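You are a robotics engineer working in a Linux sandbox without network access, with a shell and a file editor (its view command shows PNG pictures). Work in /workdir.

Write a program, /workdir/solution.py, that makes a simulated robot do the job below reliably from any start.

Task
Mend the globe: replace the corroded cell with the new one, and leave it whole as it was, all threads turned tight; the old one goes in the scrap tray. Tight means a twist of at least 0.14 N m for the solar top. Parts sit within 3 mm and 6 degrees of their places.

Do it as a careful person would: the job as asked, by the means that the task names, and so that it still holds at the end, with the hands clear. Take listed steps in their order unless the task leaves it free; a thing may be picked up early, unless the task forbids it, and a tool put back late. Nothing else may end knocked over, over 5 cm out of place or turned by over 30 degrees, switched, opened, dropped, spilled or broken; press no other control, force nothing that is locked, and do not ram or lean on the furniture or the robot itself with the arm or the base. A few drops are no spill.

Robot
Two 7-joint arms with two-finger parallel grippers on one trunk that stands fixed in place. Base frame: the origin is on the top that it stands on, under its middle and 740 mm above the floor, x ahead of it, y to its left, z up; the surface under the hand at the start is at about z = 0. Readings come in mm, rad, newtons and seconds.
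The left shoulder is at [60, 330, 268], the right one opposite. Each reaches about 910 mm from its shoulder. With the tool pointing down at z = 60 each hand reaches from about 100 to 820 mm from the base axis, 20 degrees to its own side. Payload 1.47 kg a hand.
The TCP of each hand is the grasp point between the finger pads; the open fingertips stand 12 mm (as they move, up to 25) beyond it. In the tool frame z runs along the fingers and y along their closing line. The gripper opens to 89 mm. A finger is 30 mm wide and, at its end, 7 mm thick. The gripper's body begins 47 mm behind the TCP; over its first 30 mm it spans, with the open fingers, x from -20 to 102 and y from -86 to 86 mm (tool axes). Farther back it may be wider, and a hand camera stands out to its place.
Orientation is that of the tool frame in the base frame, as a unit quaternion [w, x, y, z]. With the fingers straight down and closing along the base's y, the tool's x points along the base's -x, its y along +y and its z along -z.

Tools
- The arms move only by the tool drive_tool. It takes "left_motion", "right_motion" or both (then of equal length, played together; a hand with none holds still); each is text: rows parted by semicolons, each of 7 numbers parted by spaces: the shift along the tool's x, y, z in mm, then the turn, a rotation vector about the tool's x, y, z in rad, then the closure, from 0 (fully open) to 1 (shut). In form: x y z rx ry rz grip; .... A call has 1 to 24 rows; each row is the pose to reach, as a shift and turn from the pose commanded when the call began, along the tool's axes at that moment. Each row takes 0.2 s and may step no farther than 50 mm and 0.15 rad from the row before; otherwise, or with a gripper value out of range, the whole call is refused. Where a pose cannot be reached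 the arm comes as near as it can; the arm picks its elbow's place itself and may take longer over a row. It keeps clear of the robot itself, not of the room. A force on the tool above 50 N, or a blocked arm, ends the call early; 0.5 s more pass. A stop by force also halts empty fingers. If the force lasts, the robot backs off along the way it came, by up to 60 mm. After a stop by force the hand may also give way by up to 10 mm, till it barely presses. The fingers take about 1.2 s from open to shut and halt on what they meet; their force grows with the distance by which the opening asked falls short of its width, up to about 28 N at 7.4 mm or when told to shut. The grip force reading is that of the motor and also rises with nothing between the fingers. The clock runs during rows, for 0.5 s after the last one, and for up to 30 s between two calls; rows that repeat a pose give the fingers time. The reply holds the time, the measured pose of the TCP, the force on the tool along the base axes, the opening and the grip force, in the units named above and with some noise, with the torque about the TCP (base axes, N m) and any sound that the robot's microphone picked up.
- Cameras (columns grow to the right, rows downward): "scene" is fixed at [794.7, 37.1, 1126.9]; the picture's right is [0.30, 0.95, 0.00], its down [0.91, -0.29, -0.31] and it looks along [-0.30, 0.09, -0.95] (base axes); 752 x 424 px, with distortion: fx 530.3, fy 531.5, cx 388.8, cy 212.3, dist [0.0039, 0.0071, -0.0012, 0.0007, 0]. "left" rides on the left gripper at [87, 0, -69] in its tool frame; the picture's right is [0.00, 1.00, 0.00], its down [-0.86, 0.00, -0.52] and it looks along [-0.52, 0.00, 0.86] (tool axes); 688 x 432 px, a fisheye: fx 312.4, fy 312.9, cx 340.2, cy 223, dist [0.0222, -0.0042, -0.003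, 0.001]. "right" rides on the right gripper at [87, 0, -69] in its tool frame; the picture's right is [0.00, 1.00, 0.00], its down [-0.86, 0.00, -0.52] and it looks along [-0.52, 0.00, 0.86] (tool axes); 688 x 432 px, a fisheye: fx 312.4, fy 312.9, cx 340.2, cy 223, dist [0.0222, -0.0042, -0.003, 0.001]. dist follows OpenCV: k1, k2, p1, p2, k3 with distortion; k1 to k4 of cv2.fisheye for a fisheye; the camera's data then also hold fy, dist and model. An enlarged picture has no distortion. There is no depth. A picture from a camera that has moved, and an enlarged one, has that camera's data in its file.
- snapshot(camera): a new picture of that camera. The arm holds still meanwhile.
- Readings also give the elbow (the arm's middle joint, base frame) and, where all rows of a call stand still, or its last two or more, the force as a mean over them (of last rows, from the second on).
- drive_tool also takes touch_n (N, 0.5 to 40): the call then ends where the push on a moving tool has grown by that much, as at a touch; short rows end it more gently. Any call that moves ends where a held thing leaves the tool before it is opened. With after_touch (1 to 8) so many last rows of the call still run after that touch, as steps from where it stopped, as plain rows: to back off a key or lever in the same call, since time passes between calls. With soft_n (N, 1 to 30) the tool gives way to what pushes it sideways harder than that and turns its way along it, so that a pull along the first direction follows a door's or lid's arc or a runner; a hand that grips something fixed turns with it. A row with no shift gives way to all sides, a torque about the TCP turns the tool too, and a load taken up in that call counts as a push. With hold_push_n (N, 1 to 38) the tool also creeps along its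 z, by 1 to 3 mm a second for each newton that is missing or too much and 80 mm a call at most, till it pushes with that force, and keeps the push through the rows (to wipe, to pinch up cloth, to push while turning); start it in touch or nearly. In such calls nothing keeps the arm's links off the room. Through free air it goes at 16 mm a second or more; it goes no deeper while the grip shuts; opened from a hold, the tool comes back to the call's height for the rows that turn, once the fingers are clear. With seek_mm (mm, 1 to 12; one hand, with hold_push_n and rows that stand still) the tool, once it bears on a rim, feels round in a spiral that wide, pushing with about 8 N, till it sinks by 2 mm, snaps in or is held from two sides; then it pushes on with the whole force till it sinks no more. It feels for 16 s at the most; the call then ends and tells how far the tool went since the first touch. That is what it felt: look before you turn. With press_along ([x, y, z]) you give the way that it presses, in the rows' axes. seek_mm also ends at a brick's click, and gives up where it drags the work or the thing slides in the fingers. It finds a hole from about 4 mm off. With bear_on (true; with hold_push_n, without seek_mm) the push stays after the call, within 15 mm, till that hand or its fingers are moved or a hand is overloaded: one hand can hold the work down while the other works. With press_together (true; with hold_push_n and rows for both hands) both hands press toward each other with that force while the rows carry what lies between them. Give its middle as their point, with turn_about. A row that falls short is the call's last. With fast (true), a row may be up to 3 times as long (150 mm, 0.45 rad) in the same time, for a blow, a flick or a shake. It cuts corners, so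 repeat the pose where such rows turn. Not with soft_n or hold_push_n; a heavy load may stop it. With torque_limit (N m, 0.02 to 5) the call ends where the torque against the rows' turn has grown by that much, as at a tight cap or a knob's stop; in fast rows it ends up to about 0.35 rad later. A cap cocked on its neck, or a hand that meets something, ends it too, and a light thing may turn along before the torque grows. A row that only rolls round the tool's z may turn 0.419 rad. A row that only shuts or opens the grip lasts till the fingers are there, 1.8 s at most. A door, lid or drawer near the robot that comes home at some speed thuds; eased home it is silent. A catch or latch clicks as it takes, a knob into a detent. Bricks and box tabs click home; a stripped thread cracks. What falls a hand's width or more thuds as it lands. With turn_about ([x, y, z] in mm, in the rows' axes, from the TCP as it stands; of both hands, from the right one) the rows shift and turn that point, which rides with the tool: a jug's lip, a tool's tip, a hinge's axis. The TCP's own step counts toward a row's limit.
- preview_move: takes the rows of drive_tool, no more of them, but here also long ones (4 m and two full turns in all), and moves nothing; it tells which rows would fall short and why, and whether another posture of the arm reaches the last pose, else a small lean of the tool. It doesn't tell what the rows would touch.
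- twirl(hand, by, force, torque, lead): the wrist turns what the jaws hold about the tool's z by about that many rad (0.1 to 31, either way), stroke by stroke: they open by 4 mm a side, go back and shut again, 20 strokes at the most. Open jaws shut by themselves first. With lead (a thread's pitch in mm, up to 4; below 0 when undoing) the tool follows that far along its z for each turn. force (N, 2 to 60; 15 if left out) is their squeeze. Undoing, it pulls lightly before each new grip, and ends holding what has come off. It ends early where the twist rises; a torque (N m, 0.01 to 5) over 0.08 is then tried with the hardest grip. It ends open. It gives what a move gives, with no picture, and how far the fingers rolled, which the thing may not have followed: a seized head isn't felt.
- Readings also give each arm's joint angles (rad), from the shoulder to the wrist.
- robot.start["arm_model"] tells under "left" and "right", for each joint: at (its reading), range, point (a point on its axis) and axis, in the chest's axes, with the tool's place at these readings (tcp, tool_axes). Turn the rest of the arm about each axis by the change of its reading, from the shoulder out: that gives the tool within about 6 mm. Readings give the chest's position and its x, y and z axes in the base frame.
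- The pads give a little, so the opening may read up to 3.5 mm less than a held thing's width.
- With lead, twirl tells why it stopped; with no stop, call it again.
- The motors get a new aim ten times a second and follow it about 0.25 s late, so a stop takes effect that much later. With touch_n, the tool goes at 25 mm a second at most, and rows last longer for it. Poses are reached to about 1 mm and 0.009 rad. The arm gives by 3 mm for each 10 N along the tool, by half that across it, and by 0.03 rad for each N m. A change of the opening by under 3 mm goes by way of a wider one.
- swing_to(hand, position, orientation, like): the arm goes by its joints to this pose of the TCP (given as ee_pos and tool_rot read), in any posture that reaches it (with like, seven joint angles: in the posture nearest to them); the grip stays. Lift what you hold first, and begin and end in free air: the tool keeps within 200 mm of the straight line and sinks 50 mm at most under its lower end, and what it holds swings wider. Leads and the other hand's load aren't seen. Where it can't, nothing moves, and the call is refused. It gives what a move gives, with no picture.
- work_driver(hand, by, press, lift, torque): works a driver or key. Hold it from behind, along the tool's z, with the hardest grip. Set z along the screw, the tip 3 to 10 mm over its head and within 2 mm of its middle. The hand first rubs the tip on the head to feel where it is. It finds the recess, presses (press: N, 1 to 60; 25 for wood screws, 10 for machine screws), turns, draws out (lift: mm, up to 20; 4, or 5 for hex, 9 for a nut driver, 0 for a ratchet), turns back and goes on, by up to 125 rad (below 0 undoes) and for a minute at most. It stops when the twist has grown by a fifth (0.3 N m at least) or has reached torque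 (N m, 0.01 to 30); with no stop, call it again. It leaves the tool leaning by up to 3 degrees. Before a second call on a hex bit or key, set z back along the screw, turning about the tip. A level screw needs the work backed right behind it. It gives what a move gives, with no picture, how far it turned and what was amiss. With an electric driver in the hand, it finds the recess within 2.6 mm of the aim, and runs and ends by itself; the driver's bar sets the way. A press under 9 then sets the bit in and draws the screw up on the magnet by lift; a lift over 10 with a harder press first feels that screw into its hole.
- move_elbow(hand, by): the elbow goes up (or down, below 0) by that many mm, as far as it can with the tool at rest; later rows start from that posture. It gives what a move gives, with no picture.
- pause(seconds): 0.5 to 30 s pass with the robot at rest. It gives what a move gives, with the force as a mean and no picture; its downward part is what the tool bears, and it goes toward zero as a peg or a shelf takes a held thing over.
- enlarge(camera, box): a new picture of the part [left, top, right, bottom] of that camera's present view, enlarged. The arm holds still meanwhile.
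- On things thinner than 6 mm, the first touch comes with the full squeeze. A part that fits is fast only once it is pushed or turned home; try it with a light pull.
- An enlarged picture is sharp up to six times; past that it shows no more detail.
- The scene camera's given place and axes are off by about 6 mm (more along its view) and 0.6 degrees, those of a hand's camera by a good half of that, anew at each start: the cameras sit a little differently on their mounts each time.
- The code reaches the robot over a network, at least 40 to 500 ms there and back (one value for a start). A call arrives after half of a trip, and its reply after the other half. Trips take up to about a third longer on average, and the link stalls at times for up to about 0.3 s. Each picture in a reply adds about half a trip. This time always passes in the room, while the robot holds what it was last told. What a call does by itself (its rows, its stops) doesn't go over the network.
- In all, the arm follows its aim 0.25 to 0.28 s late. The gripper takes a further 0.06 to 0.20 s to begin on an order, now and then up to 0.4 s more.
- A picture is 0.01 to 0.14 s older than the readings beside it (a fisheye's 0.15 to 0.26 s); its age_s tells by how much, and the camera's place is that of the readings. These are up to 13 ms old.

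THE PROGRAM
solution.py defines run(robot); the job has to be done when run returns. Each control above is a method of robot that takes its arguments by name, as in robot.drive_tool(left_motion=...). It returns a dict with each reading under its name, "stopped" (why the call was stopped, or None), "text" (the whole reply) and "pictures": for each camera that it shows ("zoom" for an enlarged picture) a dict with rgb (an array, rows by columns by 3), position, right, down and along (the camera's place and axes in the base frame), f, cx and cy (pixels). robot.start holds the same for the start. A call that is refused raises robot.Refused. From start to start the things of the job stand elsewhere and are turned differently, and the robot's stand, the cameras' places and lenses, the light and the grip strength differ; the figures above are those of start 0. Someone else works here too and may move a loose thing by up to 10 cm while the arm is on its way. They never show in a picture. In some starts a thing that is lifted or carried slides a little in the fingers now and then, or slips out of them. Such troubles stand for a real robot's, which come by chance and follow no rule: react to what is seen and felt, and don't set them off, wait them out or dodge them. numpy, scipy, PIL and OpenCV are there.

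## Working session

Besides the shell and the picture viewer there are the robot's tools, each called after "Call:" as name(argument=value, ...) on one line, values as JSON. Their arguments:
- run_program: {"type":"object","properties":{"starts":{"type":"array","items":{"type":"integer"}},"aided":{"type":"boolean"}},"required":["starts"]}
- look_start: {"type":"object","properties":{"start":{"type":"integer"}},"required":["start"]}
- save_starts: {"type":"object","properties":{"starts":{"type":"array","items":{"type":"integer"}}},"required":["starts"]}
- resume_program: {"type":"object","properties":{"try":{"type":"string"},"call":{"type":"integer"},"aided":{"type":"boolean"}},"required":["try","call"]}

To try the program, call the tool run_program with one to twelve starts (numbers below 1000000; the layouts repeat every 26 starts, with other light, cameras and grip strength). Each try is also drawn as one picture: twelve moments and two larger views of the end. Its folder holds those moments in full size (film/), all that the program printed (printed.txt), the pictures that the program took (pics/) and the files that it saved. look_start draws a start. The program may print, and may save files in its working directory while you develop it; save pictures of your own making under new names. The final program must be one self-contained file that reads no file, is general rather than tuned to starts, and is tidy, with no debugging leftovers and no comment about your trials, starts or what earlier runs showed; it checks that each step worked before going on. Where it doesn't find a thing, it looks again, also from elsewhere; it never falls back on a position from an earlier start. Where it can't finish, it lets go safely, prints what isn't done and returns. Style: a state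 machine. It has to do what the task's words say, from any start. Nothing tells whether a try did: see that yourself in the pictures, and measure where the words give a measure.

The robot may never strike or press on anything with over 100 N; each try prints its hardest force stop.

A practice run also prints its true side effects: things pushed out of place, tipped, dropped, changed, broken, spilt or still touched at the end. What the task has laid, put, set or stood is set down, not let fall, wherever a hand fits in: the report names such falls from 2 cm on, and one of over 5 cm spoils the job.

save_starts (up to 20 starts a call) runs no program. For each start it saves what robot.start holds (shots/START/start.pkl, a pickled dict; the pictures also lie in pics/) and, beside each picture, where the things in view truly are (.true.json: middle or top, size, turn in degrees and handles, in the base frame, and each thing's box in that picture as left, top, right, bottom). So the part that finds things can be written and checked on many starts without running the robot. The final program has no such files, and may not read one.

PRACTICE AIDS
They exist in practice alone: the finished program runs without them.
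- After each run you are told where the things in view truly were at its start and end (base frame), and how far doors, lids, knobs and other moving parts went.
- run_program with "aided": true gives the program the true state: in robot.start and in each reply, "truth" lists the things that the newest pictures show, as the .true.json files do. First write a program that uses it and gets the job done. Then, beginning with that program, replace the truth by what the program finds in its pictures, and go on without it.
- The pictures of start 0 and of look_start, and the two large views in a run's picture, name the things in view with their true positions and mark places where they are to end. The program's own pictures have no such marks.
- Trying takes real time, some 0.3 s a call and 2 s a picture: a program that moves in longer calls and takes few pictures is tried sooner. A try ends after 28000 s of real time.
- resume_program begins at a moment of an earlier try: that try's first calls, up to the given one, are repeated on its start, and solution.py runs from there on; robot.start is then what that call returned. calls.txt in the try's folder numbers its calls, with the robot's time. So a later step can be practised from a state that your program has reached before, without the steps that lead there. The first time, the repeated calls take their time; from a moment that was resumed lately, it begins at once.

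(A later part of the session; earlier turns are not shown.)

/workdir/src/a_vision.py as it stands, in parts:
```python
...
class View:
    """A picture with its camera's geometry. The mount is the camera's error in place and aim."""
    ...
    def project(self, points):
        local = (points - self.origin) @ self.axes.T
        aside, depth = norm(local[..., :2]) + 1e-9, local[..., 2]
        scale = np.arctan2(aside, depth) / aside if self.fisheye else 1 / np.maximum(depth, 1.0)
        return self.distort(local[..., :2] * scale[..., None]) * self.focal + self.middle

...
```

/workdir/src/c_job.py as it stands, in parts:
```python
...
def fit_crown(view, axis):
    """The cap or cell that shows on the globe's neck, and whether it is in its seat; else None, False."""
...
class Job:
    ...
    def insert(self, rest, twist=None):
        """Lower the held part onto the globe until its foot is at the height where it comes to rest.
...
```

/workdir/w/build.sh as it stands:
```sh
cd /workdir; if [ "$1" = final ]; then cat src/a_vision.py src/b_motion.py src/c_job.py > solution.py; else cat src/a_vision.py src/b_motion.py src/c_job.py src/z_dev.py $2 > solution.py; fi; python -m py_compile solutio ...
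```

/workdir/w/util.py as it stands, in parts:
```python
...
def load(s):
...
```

```bash
cd /workdir; for d in runs/054_*; do echo "$(basename $d) last twists: $(grep '^\[torque' $d/log.txt | tail -2 | awk '{printf "%.2f ", $3}') sounds: $(grep -o 'heard: [a-z ,]*' $d/log.txt | sed 's/heard: //' | tr '\n' ' ') guard: $(grep -c '0.3 -> True' $d/log.txt) pulls: $(grep -c comes_free $d/log.txt) unwound: $(grep -c UNWOUND $d/log.txt) $(grep 'held solar' $d/log.txt | tr -d '\n') z=$(grep '^\[insert\] 138' $d/log.txt | sed 's/.*p=\[\([^]]*\)\] b.*/\1/' | awk '{print $3-166.5}')"; done; grep -h UNWOUND runs/054_*/log.txt; sh w/build.sh final; awk 'length>120' solution.py | wc -l; diff w/final_044.py solution.py
```

```text
054_start284 last twists: 0.21 0.50  sounds: pop snap  guard: 0 pulls: 1 unwound: 0    held solar top 0  z=1.8
054_start324 last twists: 0.22 0.23  sounds: pop snap  guard: 0 pulls: 1 unwound: 1    held solar top 0  z=0.3
054_start402 last twists: 0.18 0.40  sounds: pop snap  guard: 0 pulls: 1 unwound: 0    held solar top 0  z=-0.2
054_start403 last twists: 0.16 0.22  sounds: pop snap  guard: 0 pulls: 1 unwound: 0    held solar top 0.7  z=0
054_start404 last twists: 0.20 0.46  sounds: pop snap  guard: 0 pulls: 1 unwound: 0    held solar top 0  z=0.4
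054_start405 last twists: 0.21 0.23  sounds: pop snap  guard: 0 pulls: 1 unwound: 0    held solar top 1.1  z=0.1
054_start406 last twists: 0.21 0.22  sounds: pop snap  guard: 0 pulls: 1 unwound: 0    held solar top 0  z=0
054_start407 last twists: 0.21 0.44  sounds: pop snap  guard: 0 pulls: 1 unwound: 0    held solar top 0.9  z=0.6
054_start408 last twists: 0.18 0.23  sounds: pop snap  guard: 0 pulls: 1 unwound: 0    held solar top 0  z=-0.2
054_start409 last twists: 0.21 0.58  sounds: pop snap  guard: 0 pulls: 1 unwound: 0    held solar top 0  z=0.3
054_start410 last twists: 0.20 0.28  sounds: pop snap  guard: 0 pulls: 1 unwound: 0    held solar top 0  z=0.3
054_start411 last twists: 0.19 0.36  sounds: pop snap  guard: 0 pulls: 1 unwound: 0    held solar top 0  z=0.7
   UNWOUND [-1.93 -0.51  2.58  1.86  0.35  0.87 -1.58] [ 0.67  0.28  0.05  1.34 -0.01  1.52 -1.34] [479.6  30.7 349.8]
1621 solution.py
0
629c629
<         """If the shoulder has wound itself round towards its stop, rise into free air and swing it back."""
---
>         """If an empty hand's shoulder has wound itself towards its stop, rise and try to swing it back."""
631c631
<         if abs(self.reading("joint angles")[0] - facing) > 1.5:
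---
>         if abs(self.reading("joint angles")[0] - facing) > 1.5 and not self.loaded:
636,638c636,639
<             self.link.call("swing_to", hand=self.name, position=self.position.tolist(),
<                            orientation=self.reading("tool_rot").tolist(),
<                            like=[facing, 0, 0, *self.reading("joint angles")[3:].tolist()])
---
>             with suppress(Trouble):
>                 self.link.call("swing_to", hand=self.name, position=self.position.tolist(),
>                                orientation=self.reading("tool_rot").tolist(),
>                                like=[facing, 0, 0, *self.reading("joint angles")[3:].tolist()])
1030c1031
<             if misfit < 2.5 and abs(slide - guess) < 9:
---
>             if misfit < (6 if part is TOP else 2.5) and abs(slide - guess) < 9:
1040c1041,1042
< TIGHT = 0.22
---
> TIGHT = 0.22  # N m
> DRAG = 0.2  # N m
1057c1059
<         self.scrapped = self.clicked = self.tight = False
---
>         self.loosened = self.scrapped = self.clicked = self.tight = False
1119d1120
<         hand = self.hand
1121c1122,1126
<         self.take_from_globe(TOP, low)
---
>         self.take_from_globe(TOP, low + 0.8 * self.loosened)
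>         if self.loosened:
>             # A top that merely rests on its thread takes the globe along unless it is first turned in.
>             self.hand.roll(0.8, 0.06, hold_push_n=5, torque_limit=0.08)
>         self.loosened = True
1123,1126c1128,1129
<             hand.roll(-0.4, 0.05, hold_push_n=5)
<             while hand.posture.twist < high - 0.1:
<                 hand.roll(max(hand.posture.twist - high, -2.8), 0.3, hold_push_n=4)
<             if (stroke + 1) * (high - low) > 11 and self.comes_free():
---
>             dragging = self.turn_back(high)
>             if (dragging or (stroke + 1) * (high - low) > 11) and self.comes_free():
1128a1132,1133
>             if dragging:
>                 raise Trouble("the globe turns along with the solar top")
1504a1510
>         The top has more leeway than the others, since screwing it down shows whether it sits right.
1509c1515
<         rim = 10 if part is TOP else 45
---
>         rim, leeway = (25, 25) if part is TOP else (45, 10)
1524c1530
<         if left() > 10:
---
>         if left() > leeway:
1563a1570,1578
> 
>     def turn_back(self, twist):
>         """Unscrew the top in the fingers as far as a twist; tell whether it began to drag the globe along."""
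>         hand = self.hand
>         hand.roll(-0.4, 0.05, hold_push_n=5)
>         dragging = hand.reading("torque")[2] < -DRAG
>         while hand.posture.twist < twist - 0.1 and not dragging:
>             dragging = hand.roll(max(hand.posture.twist - twist, -2.8), 0.3, hold_push_n=4, torque_limit=DRAG)
>         return dragging
```

```bash
cd /workdir; cp solution.py w/final_055.py; rm -rf src_bak_055; cp -r src src_bak_055
```

```text
(no output)
```

Call:
run_program(starts=[520,521,522,523,524,525,526,527,528,529,530,531])

```text
start 520: the program ran to its end; ended at 561 s after 353 calls; force stops 0; side effects: none; picture: runs/055_start520/film.png
truly, at the start (base frame, mm): globe lantern middle [304.0, 105.0, 72.0], turned 70.0 degrees; new cell middle [600.0, 191.0, 25.0], turned 35.0 degrees; solar top middle [304.0, 105.0, 156.0], turned 70.0 degrees; scrap tray top [212.0, -86.0, 4.0], turned 68.0 degrees; globe lantern leaflet middle [428.0, 511.0, 133.0], turned 46.0 degrees; cell board middle [427.0, 244.0, 12.0], turned 77.0 degrees
truly, at the end (base frame, mm): globe lantern middle [304.0, 105.0, 72.0], turned 70.0 degrees; solar top middle [304.0, 105.0, 156.0], turned -36.0 degrees; corroded cell middle [212.0, -87.0, 29.0], turned 68.0 degrees; scrap tray top [212.0, -86.0, 4.0], turned 68.0 degrees; globe lantern leaflet middle [428.0, 511.0, 133.0], turned 46.0 degrees; cell board middle [427.0, 244.0, 12.0], turned 77.0 degrees
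The globe is mended: new cell in, cap clicked home, top tight, old cell in the tray.

start 521: the program ran to its end; ended at 570 s after 337 calls; force stops 0; side effects: none; picture: runs/055_start521/film.png
truly, at the start (base frame, mm): globe lantern middle [256.0, 100.0, 72.0], turned 70.0 degrees; new cell middle [358.0, 215.0, 25.0], turned -3.0 degrees; solar top middle [256.0, 100.0, 156.0], turned 70.0 degrees; scrap tray top [143.0, -63.0, 4.0], turned 60.0 degrees; globe lantern leaflet middle [322.0, 526.0, 133.0], turned 59.0 degrees; cell board middle [471.0, 239.0, 12.0], turned 32.0 degrees
truly, at the end (base frame, mm): globe lantern middle [257.0, 99.0, 72.0], turned 70.0 degrees; solar top middle [257.0, 99.0, 156.0], turned -52.0 degrees; corroded cell middle [144.0, -63.0, 29.0], turned 70.0 degrees; scrap tray top [143.0, -63.0, 4.0], turned 60.0 degrees; globe lantern leaflet middle [322.0, 526.0, 133.0], turned 59.0 degrees; cell board middle [471.0, 239.0, 12.0], turned 32.0 degrees
The globe is mended: new cell in, cap clicked home, top tight, old cell in the tray.

start 522: the program ran to its end; ended at 489 s after 315 calls; force stops 0; side effects: none; picture: runs/055_start522/film.png
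truly, at the start (base frame, mm): globe lantern middle [454.0, 111.0, 72.0], turned 61.0 degrees; new cell middle [315.0, 222.0, 25.0], turned 38.0 degrees; solar top middle [454.0, 111.0, 156.0], turned 61.0 degrees; scrap tray top [191.0, 26.0, 4.0], turned 37.0 degrees; scrap tray middle [191.0, 26.0, 14.0], turned 37.0 degrees
truly, at the end (base frame, mm): globe lantern middle [455.0, 110.0, 72.0], turned 61.0 degrees; solar top middle [455.0, 110.0, 156.0], turned -30.0 degrees; corroded cell middle [191.0, 25.0, 29.0], turned 16.0 degrees; scrap tray top [191.0, 25.0, 4.0], turned 37.0 degrees; globe lantern leaflet middle [390.0, 531.0, 133.0], turned 56.0 degrees; cell board middle [533.0, 311.0, 12.0], turned 29.0 degrees
The globe is mended: new cell in, cap clicked home, top tight, old cell in the tray.

start 523: the program ran to its end; ended at 486 s after 326 calls; force stops 0; side effects: none; picture: runs/055_start523/film.png
truly, at the start (base frame, mm): globe lantern middle [307.0, -13.0, 72.0], turned 33.0 degrees; new cell middle [176.0, 88.0, 25.0], turned -97.0 degrees; solar top middle [307.0, -13.0, 156.0], turned 33.0 degrees; scrap tray top [105.0, -108.0, 4.0], turned 63.0 degrees; cell board middle [424.0, 138.0, 12.0], turned 45.0 degrees; globe lantern leaflet middle [377.0, 407.0, 133.0], turned 45.0 degrees
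truly, at the end (base frame, mm): globe lantern middle [306.0, -13.0, 72.0], turned 33.0 degrees; new cell middle [306.0, -12.0, 139.0], turned 32.0 degrees; contact cap middle [306.0, -13.0, 157.0], turned 26.0 degrees; solar top middle [306.0, -13.0, 156.0], turned -56.0 degrees; corroded cell middle [103.0, -109.0, 29.0], turned -11.0 degrees; scrap tray top [105.0, -108.0, 4.0], turned 63.0 degrees; globe lantern leaflet middle [377.0, 407.0, 133.0], turned 45.0 degrees
The globe is mended: new cell in, cap clicked home, top tight, old cell in the tray.

start 524: the program ran to its end; ended at 553 s after 345 calls; force stops 0; side effects: none; picture: runs/055_start524/film.png
truly, at the start (base frame, mm): globe lantern middle [354.0, 65.0, 72.0], turned 0.0 degrees; new cell middle [441.0, 323.0, 25.0], turned -74.0 degrees; solar top middle [354.0, 65.0, 156.0], turned 0.0 degrees; scrap tray top [148.0, -64.0, 4.0], turned 53.0 degrees; globe lantern leaflet middle [389.0, 498.0, 133.0], turned 39.0 degrees; cell board middle [464.0, 214.0, 12.0], turned 35.0 degrees
truly, at the end (base frame, mm): globe lantern middle [355.0, 66.0, 72.0], turned 2.0 degrees; solar top middle [355.0, 66.0, 156.0], turned -31.0 degrees; corroded cell middle [149.0, -65.0, 29.0], turned 21.0 degrees; scrap tray top [148.0, -64.0, 4.0], turned 53.0 degrees; globe lantern leaflet middle [389.0, 498.0, 133.0], turned 39.0 degrees
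The globe is mended: new cell in, cap clicked home, top tight, old cell in the tray.

start 525: the program ran to its end; ended at 496 s after 350 calls; force stops 0; side effects: none; picture: runs/055_start525/film.png
truly, at the start (base frame, mm): globe lantern middle [359.0, 51.0, 72.0], turned 21.0 degrees; new cell middle [403.0, 214.0, 25.0], turned 83.0 degrees; solar top middle [359.0, 51.0, 156.0], turned 21.0 degrees; scrap tray top [171.0, -63.0, 4.0], turned 50.0 degrees; scrap tray middle [171.0, -63.0, 14.0], turned 50.0 degrees; cell board middle [504.0, 232.0, 12.0], turned 39.0 degrees
truly, at the end (base frame, mm): globe lantern middle [360.0, 52.0, 72.0], turned 21.0 degrees; new cell middle [360.0, 52.0, 139.0], turned 72.0 degrees; solar top middle [360.0, 52.0, 156.0], turned -23.0 degrees; corroded cell middle [171.0, -62.0, 29.0], turned 2.0 degrees; scrap tray top [171.0, -63.0, 4.0], turned 50.0 degrees; globe lantern leaflet middle [384.0, 474.0, 133.0], turned 46.0 degrees
press_on_cap: the fingers missed the contact cap
The globe is mended: new cell in, cap clicked home, top tight, old cell in the tray.

start 526: the program ran to its end; ended at 603 s after 353 calls; force stops 0; side effects: none; picture: runs/055_start526/film.png
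truly, at the start (base frame, mm): globe lantern middle [116.0, -129.0, 72.0], turned -86.0 degrees; new cell middle [12.0, -141.0, 25.0], turned 171.0 degrees; solar top middle [116.0, -129.0, 156.0], turned -86.0 degrees; scrap tray top [224.0, 172.0, 4.0], turned -115.0 degrees; globe lantern leaflet middle [428.0, -352.0, 133.0], turned -71.0 degrees; cell board middle [180.0, -270.0, 12.0], turned -90.0 degrees
truly, at the end (base frame, mm): globe lantern middle [118.0, -124.0, 72.0], turned -93.0 degrees; contact cap middle [118.0, -124.0, 157.0], turned -167.0 degrees; solar top middle [118.0, -124.0, 156.0], turned -153.0 degrees; corroded cell middle [223.0, 172.0, 29.0], turned -78.0 degrees; scrap tray top [224.0, 172.0, 4.0], turned -115.0 degrees; globe lantern leaflet middle [428.0, -352.0, 133.0], turned -71.0 degrees; cell board middle [180.0, -270.0, 12.0], turned -90.0 degrees
scrap_old_cell: the corroded cell is left for the other hand
The globe is mended: new cell in, cap clicked home, top tight, old cell in the tray.

start 527: the program ran to its end; ended at 487 s after 336 calls; force stops 0; side effects: none; picture: runs/055_start527/film.png
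truly, at the start (base frame, mm): globe lantern middle [245.0, -48.0, 72.0], turned -43.0 degrees; new cell middle [228.0, -190.0, 25.0], turned 167.0 degrees; solar top middle [245.0, -48.0, 156.0], turned -43.0 degrees; scrap tray top [181.0, 169.0, 4.0], turned -107.0 degrees; globe lantern leaflet middle [442.0, -434.0, 133.0], turned -88.0 degrees; cell board middle [201.0, -343.0, 12.0], turned -74.0 degrees
truly, at the end (base frame, mm): globe lantern middle [245.0, -48.0, 72.0], turned -43.0 degrees; new cell middle [245.0, -48.0, 139.0], turned -47.0 degrees; contact cap middle [245.0, -48.0, 157.0], turned -8.0 degrees; solar top middle [245.0, -48.0, 156.0], turned -6.0 degrees; corroded cell middle [176.0, 169.0, 29.0], turned -52.0 degrees; scrap tray top [181.0, 169.0, 4.0], turned -107.0 degrees; globe lantern leaflet middle [442.0, -434.0, 133.0], turned -88.0 degrees; cell board middle [201.0, -343.0, 12.0], turned -74.0 degrees
The globe is mended: new cell in, cap clicked home, top tight, old cell in the tray.

start 528: the program ran to its end; ended at 517 s after 351 calls; force stops 0; side effects: none; picture: runs/055_start528/film.png
truly, at the start (base frame, mm): globe lantern middle [160.0, -26.0, 72.0], turned -145.0 degrees; new cell middle [197.0, -219.0, 33.0], turned 113.0 degrees; solar top middle [160.0, -26.0, 156.0], turned -145.0 degrees; scrap tray top [231.0, 216.0, 4.0], turned -62.0 degrees; globe lantern leaflet middle [434.0, -308.0, 133.0], turned -85.0 degrees; cell board middle [230.0, -218.0, 12.0], turned -94.0 degrees; scrap tray middle [231.0, 216.0, 14.0], turned -62.0 degrees
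truly, at the end (base frame, mm): globe lantern middle [160.0, -25.0, 72.0], turned -145.0 degrees; new cell middle [161.0, -26.0, 139.0], turned 172.0 degrees; contact cap middle [160.0, -25.0, 157.0], turned -74.0 degrees; solar top middle [160.0, -25.0, 156.0], turned -110.0 degrees; corroded cell middle [229.0, 216.0, 29.0], turned -125.0 degrees; scrap tray top [231.0, 216.0, 4.0], turned -62.0 degrees; globe lantern leaflet middle [434.0, -308.0, 133.0], turned -85.0 degrees; scrap tray middle [231.0, 216.0, 14.0], turned -62.0 degrees; cell board middle [230.0, -218.0, 12.0], turned -94.0 degrees
pull_off_cap: the contact cap slipped out of the hand
The globe is mended: new cell in, cap clicked home, top tight, old cell in the tray.

start 529: the program ran to its end; ended at 507 s after 344 calls; force stops 0; side effects: none; picture: runs/055_start529/film.png
truly, at the start (base frame, mm): globe lantern middle [376.0, 150.0, 72.0], turned 45.0 degrees; new cell middle [502.0, 25.0, 25.0], turned 157.0 degrees; solar top middle [376.0, 150.0, 156.0], turned 45.0 degrees; scrap tray top [245.0, -39.0, 4.0], turned 61.0 degrees; scrap tray middle [245.0, -39.0, 14.0], turned 61.0 degrees
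truly, at the end (base frame, mm): globe lantern middle [377.0, 149.0, 72.0], turned 45.0 degrees; solar top middle [377.0, 149.0, 156.0], turned -21.0 degrees; corroded cell middle [243.0, -38.0, 29.0], turned 4.0 degrees; scrap tray top [245.0, -39.0, 4.0], turned 61.0 degrees; globe lantern leaflet middle [474.0, 509.0, 133.0], turned 30.0 degrees
The globe is mended: new cell in, cap clicked home, top tight, old cell in the tray.

start 530: the program ran to its end; ended at 546 s after 311 calls; force stops 0; side effects: none; picture: runs/055_start530/film.png
truly, at the start (base frame, mm): globe lantern middle [336.0, 95.0, 72.0], turned 98.0 degrees; new cell middle [464.0, 37.0, 25.0], turned 0.0 degrees; solar top middle [336.0, 95.0, 156.0], turned 98.0 degrees; scrap tray top [246.0, -89.0, 4.0], turned 48.0 degrees; scrap tray middle [246.0, -89.0, 14.0], turned 48.0 degrees; cell board middle [506.0, 239.0, 12.0], turned 32.0 degrees
truly, at the end (base frame, mm): globe lantern middle [337.0, 94.0, 72.0], turned 97.0 degrees; solar top middle [337.0, 94.0, 156.0], turned 33.0 degrees; corroded cell middle [246.0, -88.0, 29.0], turned 72.0 degrees; scrap tray top [246.0, -89.0, 4.0], turned 48.0 degrees; globe lantern leaflet middle [462.0, 494.0, 133.0], turned 52.0 degrees
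The globe is mended: new cell in, cap clicked home, top tight, old cell in the tray.

start 531: the program ran to its end; ended at 464 s after 318 calls; force stops 0; side effects: none; picture: runs/055_start531/film.png
truly, at the start (base frame, mm): globe lantern middle [486.0, 36.0, 72.0], turned 30.0 degrees; new cell middle [429.0, 194.0, 25.0], turned -138.0 degrees; solar top middle [486.0, 36.0, 156.0], turned 30.0 degrees; scrap tray top [254.0, -57.0, 4.0], turned 19.0 degrees; scrap tray middle [254.0, -57.0, 14.0], turned 19.0 degrees; cell board middle [559.0, 209.0, 12.0], turned 58.0 degrees
truly, at the end (base frame, mm): globe lantern middle [488.0, 33.0, 72.0], turned 33.0 degrees; solar top middle [488.0, 33.0, 156.0], turned 16.0 degrees; corroded cell middle [253.0, -55.0, 29.0], turned 5.0 degrees; scrap tray top [254.0, -57.0, 4.0], turned 19.0 degrees; globe lantern leaflet middle [506.0, 508.0, 133.0], turned 31.0 degrees
The globe is mended: new cell in, cap clicked home, top tight, old cell in the tray.
```

```bash
cd /workdir && cmp solution.py w/final_055.py && echo same && wc -l solution.py && ls runs | tail -15 && ls runs/055_start528 && cat w/necks.py
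```

```text
same
1621 solution.py
054_start409
054_start410
054_start411
055_start520
055_start521
055_start522
055_start523
055_start524
055_start525
055_start526
055_start527
055_start528
055_start529
055_start530
055_start531
calls.txt
film
film.png
pics
printed.txt
solution.py
import sys, json, glob, cv2, numpy as np
sys.path.insert(0, '/workdir'); import solution as S
G = {260:(305,104),261:(258,100),262:(456,111),263:(307,-14),264:(354,64),265:(360,54),266:(114,-128),267:(246,-48),268:(160,-25),269:(377,148),270:(339,97),271:(487,36),
272:(284,69),273:(317,28),274:(156,152),275:(177,-41),276:(479,-52),277:(268,-1),278:(453,-29),279:(358,171),280:(312,44),281:(509,-191),282:(444,33),283:(328,93)}
tiles = []
for s, g in G.items():
    d, = glob.glob(f'runs/04[45]_start{s}'); last = {}
    for f in sorted(glob.glob(d + '/pics/*t.json')):
        p = json.load(open(f)); p['position'] = np.array(p['position'])
        if np.hypot(*(p['position'][:2] - g)) > 90 or not 300 < p['position'][2] < 335: continue
        im = cv2.imread(f[:-4] + 'png'); p['rgb'] = im[:, :, ::-1]; v = S.View(p)
        c, ok = S.fit_crown(v, np.array([*g, 0.0]))
        x, y = v.project(np.array([*g, 152.0])).astype(int)
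        if c: last[c.name] = cv2.resize(im[max(y - 45, 0):y + 45, x - 45:x + 45], (135, 135), interpolation=cv2.INTER_CUBIC)
    t = np.hstack([last.get(n, np.zeros((135, 135, 3), np.uint8)) for n in ('corroded cell', 'new cell', 'contact cap')])
    cv2.putText(t, str(s), (2, 16), 0, 0.6, (255, 255, 255), 2); tiles.append(t)
cv2.imwrite('w/necks.png', np.vstack([np.hstack(tiles[i:i + 3]) for i in range(0, 24, 3)]))
```

Call:
run_program(starts=[532,533,534,535,536,537,538,539,540,541,542,543])

```text
start 532: the program ran to its end; ended at 484 s after 316 calls; force stops 0; side effects: none; picture: runs/056_start532/film.png
truly, at the start (base frame, mm): globe lantern middle [284.0, 69.0, 72.0], turned 25.0 degrees; new cell middle [411.0, 195.0, 33.0], turned -123.0 degrees; solar top middle [284.0, 69.0, 156.0], turned 25.0 degrees; scrap tray top [129.0, -61.0, 4.0], turned 54.0 degrees; globe lantern leaflet middle [365.0, 488.0, 133.0], turned 55.0 degrees; cell board middle [423.0, 239.0, 12.0], turned 40.0 degrees; scrap tray middle [129.0, -61.0, 14.0], turned 54.0 degrees
truly, at the end (base frame, mm): globe lantern middle [284.0, 69.0, 72.0], turned 25.0 degrees; new cell middle [284.0, 69.0, 139.0], turned -127.0 degrees; solar top middle [284.0, 69.0, 156.0], turned -23.0 degrees; corroded cell middle [128.0, -62.0, 29.0], turned 11.0 degrees; scrap tray top [129.0, -61.0, 4.0], turned 54.0 degrees; globe lantern leaflet middle [365.0, 488.0, 133.0], turned 55.0 degrees; cell board middle [423.0, 239.0, 12.0], turned 40.0 degrees
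The globe is mended: new cell in, cap clicked home, top tight, old cell in the tray.

start 533: the program ran to its end; ended at 570 s after 344 calls; force stops 0; side effects: none; picture: runs/056_start533/film.png
truly, at the start (base frame, mm): globe lantern middle [317.0, 28.0, 72.0], turned 32.0 degrees; new cell middle [189.0, 117.0, 25.0], turned 33.0 degrees; solar top middle [317.0, 28.0, 156.0], turned 32.0 degrees; scrap tray top [137.0, -38.0, 4.0], turned 46.0 degrees; cell board middle [491.0, 260.0, 12.0], turned 26.0 degrees; globe lantern leaflet middle [380.0, 481.0, 133.0], turned 48.0 degrees
truly, at the end (base frame, mm): globe lantern middle [317.0, 28.0, 72.0], turned 30.0 degrees; new cell middle [316.0, 28.0, 139.0], turned 82.0 degrees; contact cap middle [317.0, 28.0, 157.0], turned -18.0 degrees; solar top middle [317.0, 28.0, 156.0], turned -31.0 degrees; corroded cell middle [138.0, -38.0, 29.0], turned 53.0 degrees; scrap tray top [137.0, -38.0, 4.0], turned 46.0 degrees; globe lantern leaflet middle [380.0, 481.0, 133.0], turned 48.0 degrees; cell board middle [491.0, 260.0, 12.0], turned 26.0 degrees
The globe is mended: new cell in, cap clicked home, top tight, old cell in the tray.

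start 534: the program ran to its end; ended at 542 s after 365 calls; force stops 0; side effects: none; picture: runs/056_start534/film.png
truly, at the start (base frame, mm): globe lantern middle [155.0, 153.0, 72.0], turned 107.0 degrees; new cell middle [317.0, 116.0, 25.0], turned 49.0 degrees; solar top middle [155.0, 153.0, 156.0], turned 107.0 degrees; scrap tray top [116.0, -87.0, 4.0], turned 50.0 degrees; globe lantern leaflet middle [322.0, 504.0, 133.0], turned 58.0 degrees; cell board middle [407.0, 194.0, 12.0], turned 44.0 degrees
truly, at the end (base frame, mm): globe lantern middle [156.0, 152.0, 72.0], turned 106.0 degrees; solar top middle [156.0, 152.0, 156.0], turned 77.0 degrees; corroded cell middle [114.0, -87.0, 29.0], turned 125.0 degrees; scrap tray top [116.0, -87.0, 4.0], turned 50.0 degrees; globe lantern leaflet middle [322.0, 504.0, 133.0], turned 58.0 degrees; cell board middle [407.0, 194.0, 12.0], turned 44.0 degrees
scrap_old_cell: the corroded cell is left for the other hand
The globe is mended: new cell in, cap clicked home, top tight, old cell in the tray.

start 535: the program ran to its end; ended at 620 s after 332 calls; force stops 0; side effects: none; picture: runs/056_start535/film.png
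truly, at the start (base frame, mm): globe lantern middle [176.0, -41.0, 72.0], turned -78.0 degrees; new cell middle [289.0, -136.0, 25.0], turned -9.0 degrees; solar top middle [176.0, -41.0, 156.0], turned -78.0 degrees; scrap tray top [192.0, 140.0, 4.0], turned -92.0 degrees; globe lantern leaflet middle [428.0, -429.0, 133.0], turned -94.0 degrees; scrap tray middle [192.0, 140.0, 14.0], turned -92.0 degrees
truly, at the end (base frame, mm): globe lantern middle [176.0, -40.0, 72.0], turned -78.0 degrees; new cell middle [176.0, -39.0, 139.0], turned 60.0 degrees; contact cap middle [176.0, -40.0, 157.0], turned -47.0 degrees; solar top middle [176.0, -40.0, 156.0], turned -56.0 degrees; corroded cell middle [193.0, 142.0, 29.0], turned -101.0 degrees; scrap tray top [192.0, 140.0, 4.0], turned -92.0 degrees; globe lantern leaflet middle [428.0, -429.0, 133.0], turned -94.0 degrees; cell board middle [204.0, -283.0, 12.0], turned -65.0 degrees
The globe is mended: new cell in, cap clicked home, top tight, old cell in the tray.

start 536: the program ran to its end; ended at 486 s after 326 calls; force stops 0; side effects: none; picture: runs/056_start536/film.png
truly, at the start (base frame, mm): globe lantern middle [479.0, -53.0, 72.0], turned -48.0 degrees; new cell middle [600.0, 81.0, 25.0], turned -122.0 degrees; solar top middle [479.0, -53.0, 156.0], turned -48.0 degrees; scrap tray top [259.0, -34.0, 4.0], turned -21.0 degrees; scrap tray middle [259.0, -34.0, 14.0], turned -21.0 degrees
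truly, at the end (base frame, mm): globe lantern middle [480.0, -53.0, 72.0], turned -48.0 degrees; solar top middle [480.0, -53.0, 156.0], turned -135.0 degrees; corroded cell middle [259.0, -33.0, 29.0], turned -32.0 degrees; scrap tray top [259.0, -34.0, 4.0], turned -21.0 degrees
The globe is mended: new cell in, cap clicked home, top tight, old cell in the tray.

start 537: the program ran to its end; ended at 455 s after 325 calls; force stops 0; side effects: none; picture: runs/056_start537/film.png
truly, at the start (base frame, mm): globe lantern middle [267.0, -1.0, 72.0], turned 68.0 degrees; new cell middle [441.0, 143.0, 33.0], turned 131.0 degrees; solar top middle [267.0, -1.0, 156.0], turned 68.0 degrees; scrap tray top [99.0, -114.0, 4.0], turned 34.0 degrees; globe lantern leaflet middle [369.0, 409.0, 133.0], turned 38.0 degrees; cell board middle [398.0, 162.0, 12.0], turned 44.0 degrees
truly, at the end (base frame, mm): globe lantern middle [267.0, 1.0, 72.0], turned 66.0 degrees; new cell middle [267.0, 2.0, 139.0], turned -148.0 degrees; solar top middle [267.0, 1.0, 156.0], turned 16.0 degrees; corroded cell middle [96.0, -117.0, 29.0], turned 69.0 degrees; scrap tray top [99.0, -114.0, 4.0], turned 34.0 degrees; globe lantern leaflet middle [369.0, 409.0, 133.0], turned 38.0 degrees
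The globe is mended: new cell in, cap clicked home, top tight, old cell in the tray.

start 538: the program ran to its end; ended at 544 s after 370 calls; force stops 0; side effects: none; picture: runs/056_start538/film.png
truly, at the start (base frame, mm): globe lantern middle [453.0, -30.0, 72.0], turned 43.0 degrees; new cell middle [617.0, 125.0, 25.0], turned -17.0 degrees; solar top middle [453.0, -30.0, 156.0], turned 43.0 degrees; scrap tray top [226.0, -74.0, 4.0], turned 65.0 degrees; scrap tray middle [226.0, -74.0, 14.0], turned 65.0 degrees; cell board middle [543.0, 254.0, 12.0], turned 17.0 degrees
truly, at the end (base frame, mm): globe lantern middle [453.0, -30.0, 72.0], turned 42.0 degrees; contact cap middle [453.0, -30.0, 157.0], turned -81.0 degrees; solar top middle [453.0, -30.0, 156.0], turned -36.0 degrees; corroded cell middle [223.0, -74.0, 29.0], turned 63.0 degrees; scrap tray top [226.0, -74.0, 4.0], turned 65.0 degrees; globe lantern leaflet middle [495.0, 515.0, 133.0], turned 53.0 degrees
The globe is mended: new cell in, cap clicked home, top tight, old cell in the tray.

start 539: the program ran to its end; ended at 479 s after 313 calls; force stops 0; side effects: none; picture: runs/056_start539/film.png
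truly, at the start (base frame, mm): globe lantern middle [358.0, 172.0, 72.0], turned 48.0 degrees; new cell middle [415.0, 22.0, 25.0], turned 175.0 degrees; solar top middle [358.0, 172.0, 156.0], turned 48.0 degrees; scrap tray top [229.0, -24.0, 4.0], turned 69.0 degrees; globe lantern leaflet middle [485.0, 513.0, 133.0], turned 42.0 degrees; scrap tray middle [229.0, -24.0, 14.0], turned 69.0 degrees; cell board middle [587.0, 208.0, 12.0], turned 27.0 degrees
truly, at the end (base frame, mm): globe lantern middle [359.0, 171.0, 72.0], turned 49.0 degrees; solar top middle [359.0, 171.0, 156.0], turned 7.0 degrees; corroded cell middle [229.0, -23.0, 29.0], turned -2.0 degrees; scrap tray top [229.0, -24.0, 4.0], turned 69.0 degrees; globe lantern leaflet middle [485.0, 513.0, 133.0], turned 42.0 degrees
The globe is mended: new cell in, cap clicked home, top tight, old cell in the tray.

start 540: the program ran to its end; ended at 473 s after 329 calls; force stops 0; side effects: none; picture: runs/056_start540/film.png
truly, at the start (base frame, mm): globe lantern middle [312.0, 44.0, 72.0], turned -12.0 degrees; new cell middle [350.0, 187.0, 25.0], turned -72.0 degrees; solar top middle [312.0, 44.0, 156.0], turned -12.0 degrees; scrap tray top [144.0, -76.0, 4.0], turned 58.0 degrees; globe lantern leaflet middle [356.0, 483.0, 133.0], turned 52.0 degrees; cell board middle [507.0, 204.0, 12.0], turned 74.0 degrees
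truly, at the end (base frame, mm): globe lantern middle [312.0, 45.0, 72.0], turned -11.0 degrees; new cell middle [312.0, 45.0, 139.0], turned -84.0 degrees; solar top middle [312.0, 45.0, 156.0], turned -79.0 degrees; corroded cell middle [140.0, -76.0, 29.0], turned -45.0 degrees; scrap tray top [144.0, -76.0, 4.0], turned 58.0 degrees; globe lantern leaflet middle [356.0, 483.0, 133.0], turned 52.0 degrees
The globe is mended: new cell in, cap clicked home, top tight, old cell in the tray.

start 541: the program ran to its end; ended at 529 s after 334 calls; force stops 0; side effects: none; picture: runs/056_start541/film.png
truly, at the start (base frame, mm): globe lantern middle [508.0, -191.0, 72.0], turned -36.0 degrees; new cell middle [560.0, -29.0, 25.0], turned -180.0 degrees; solar top middle [508.0, -191.0, 156.0], turned -36.0 degrees; scrap tray top [277.0, -27.0, 4.0], turned -33.0 degrees; scrap tray middle [277.0, -27.0, 14.0], turned -33.0 degrees
truly, at the end (base frame, mm): globe lantern middle [508.0, -191.0, 72.0], turned -37.0 degrees; solar top middle [508.0, -191.0, 156.0], turned -56.0 degrees; corroded cell middle [276.0, -29.0, 29.0], turned -5.0 degrees; scrap tray top [277.0, -27.0, 4.0], turned -33.0 degrees
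The globe is mended: new cell in, cap clicked home, top tight, old cell in the tray.

start 542: the program ran to its end; ended at 467 s after 333 calls; force stops 0; side effects: none; picture: runs/056_start542/film.png
truly, at the start (base frame, mm): globe lantern middle [442.0, 32.0, 72.0], turned 26.0 degrees; new cell middle [627.0, -70.0, 25.0], turned -47.0 degrees; solar top middle [442.0, 32.0, 156.0], turned 26.0 degrees; scrap tray top [240.0, -113.0, 4.0], turned 0.0 degrees; scrap tray middle [240.0, -113.0, 14.0], turned 0.0 degrees
truly, at the end (base frame, mm): globe lantern middle [443.0, 34.0, 72.0], turned 25.0 degrees; solar top middle [443.0, 34.0, 156.0], turned 4.0 degrees; corroded cell middle [239.0, -114.0, 29.0], turned 34.0 degrees; scrap tray top [240.0, -113.0, 4.0], turned 0.0 degrees
The globe is mended: new cell in, cap clicked home, top tight, old cell in the tray.

start 543: the program ran to its end; ended at 459 s after 330 calls; force stops 0; side effects: none; picture: runs/056_start543/film.png
truly, at the start (base frame, mm): globe lantern middle [328.0, 92.0, 72.0], turned 26.0 degrees; new cell middle [527.0, 142.0, 25.0], turned 173.0 degrees; solar top middle [328.0, 92.0, 156.0], turned 26.0 degrees; scrap tray top [108.0, -95.0, 4.0], turned 48.0 degrees; cell board middle [456.0, 215.0, 12.0], turned 54.0 degrees; globe lantern leaflet middle [339.0, 475.0, 133.0], turned 56.0 degrees; scrap tray middle [108.0, -95.0, 14.0], turned 48.0 degrees
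truly, at the end (base frame, mm): globe lantern middle [327.0, 93.0, 72.0], turned 26.0 degrees; new cell middle [326.0, 93.0, 139.0], turned 179.0 degrees; solar top middle [327.0, 93.0, 156.0], turned -71.0 degrees; corroded cell middle [107.0, -94.0, 29.0], turned 4.0 degrees; scrap tray top [108.0, -95.0, 4.0], turned 48.0 degrees; globe lantern leaflet middle [339.0, 475.0, 133.0], turned 56.0 degrees; cell board middle [456.0, 215.0, 12.0], turned 54.0 degrees
The globe is mended: new cell in, cap clicked home, top tight, old cell in the tray.
```

View /workdir/runs/056_start536/film.png

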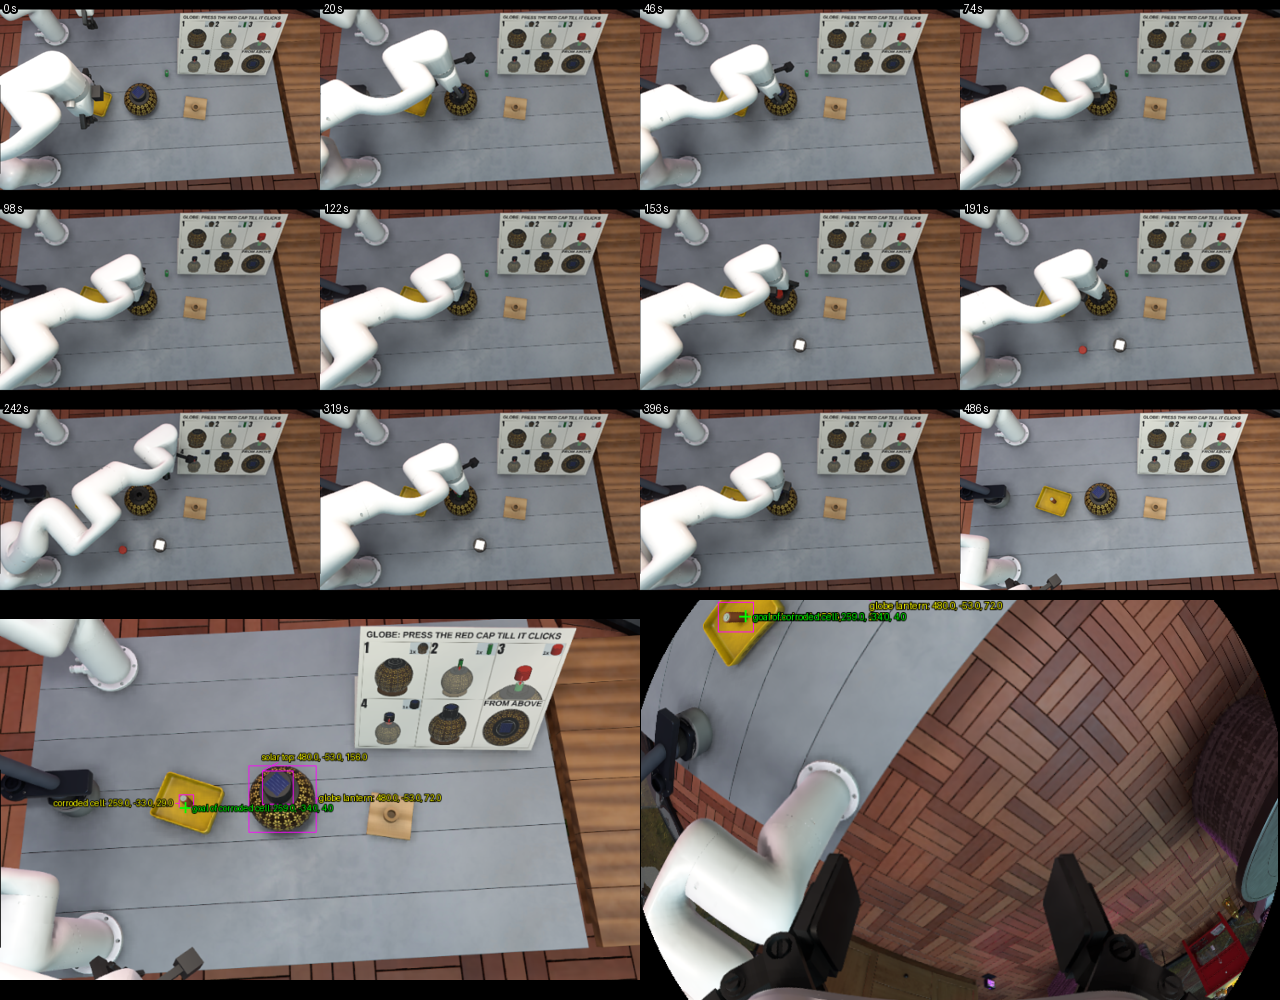

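```bash
cd /workdir && tail -30 runs/056_start536/calls.txt | cut -c1-260; cat runs/055_start52[568]/printed.txt
cat > w/necks2.py <<'E'
import sys, json, glob, cv2, numpy as np
sys.path.insert(0, '/workdir'); import solution as S
G = {532:(284,69),533:(317,28),534:(156,152),535:(177,-41),536:(479,-52),537:(268,-1),538:(453,-29),539:(358,171),540:(312,44),541:(509,-191),542:(443,33),543:(328,93),
520:(305,104),521:(258,100),522:(456,111),523:(307,-14),524:(354,64),525:(360,54),526:(114,-128),527:(246,-48),528:(160,-25),529:(377,148),530:(339,97),531:(487,36)}
tiles = []
for s, g in sorted(G.items()):
    d, = glob.glob(f'runs/05[56]_start{s}'); last = {}
    for f in sorted(glob.glob(d + '/pics/*t.json')):
        p = json.load(open(f)); p['position'] = np.array(p['position'])
        if np.hypot(*(p['position'][:2] - g)) > 90 or not 300 < p['position'][2] < 335: continue
        im = cv2.imread(f[:-4] + 'png'); p['rgb'] = im[:, :, ::-1]; v = S.View(p)
        c, ok = S.fit_crown(v, np.array([*g, 0.0]))
        x, y = v.project(np.array([*g, 152.0])).astype(int)
        if c: last[c.name] = cv2.resize(im[max(y - 45, 0):y + 45, x - 45:x + 45], (120, 120), interpolation=cv2.INTER_CUBIC)
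    t = np.hstack([last.get(n, np.zeros((120, 120, 3), np.uint8)) for n in ('corroded cell', 'new cell', 'contact cap', 'solar top')])
    cv2.putText(t, str(s), (2, 16), 0, 0.6, (255, 255, 255), 2); tiles.append(t)
cv2.imwrite('w/necks_056.png', np.vstack([np.hstack(tiles[i:i + 3]) for i in range(0, 24, 3)]))
E
time python w/necks2.py
```

```text
297 447.2 s drive_tool
298 450.4 s drive_tool
299 451.7 s drive_tool
300 452.9 s pause
301 454.0 s pause
302 455.2 s pause
303 456.4 s drive_tool
304 457.7 s pause
305 458.9 s pause
306 460.1 s pause
307 461.4 s drive_tool
308 462.5 s pause
309 463.7 s pause
310 464.8 s pause
311 466.1 s drive_tool
312 467.2 s pause
313 468.4 s pause
314 469.6 s pause
315 470.8 s drive_tool
316 471.9 s pause
317 473.1 s pause
318 474.3 s pause
319 475.6 s drive_tool
320 476.5 s drive_tool
321 477.8 s drive_tool
322 479.2 s drive_tool
323 480.5 s drive_tool
324 481.8 s pause
325 481.9 s snapshot
326 486.4 s drive_tool
press_on_cap: the fingers missed the contact cap
The globe is mended: new cell in, cap clicked home, top tight, old cell in the tray.
scrap_old_cell: the corroded cell is left for the other hand
The globe is mended: new cell in, cap clicked home, top tight, old cell in the tray.
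pull_off_cap: the contact cap slipped out of the hand
The globe is mended: new cell in, cap clicked home, top tight, old cell in the tray.
real	0m14.546s
user	0m13.426s
sys	0m1.270s
```

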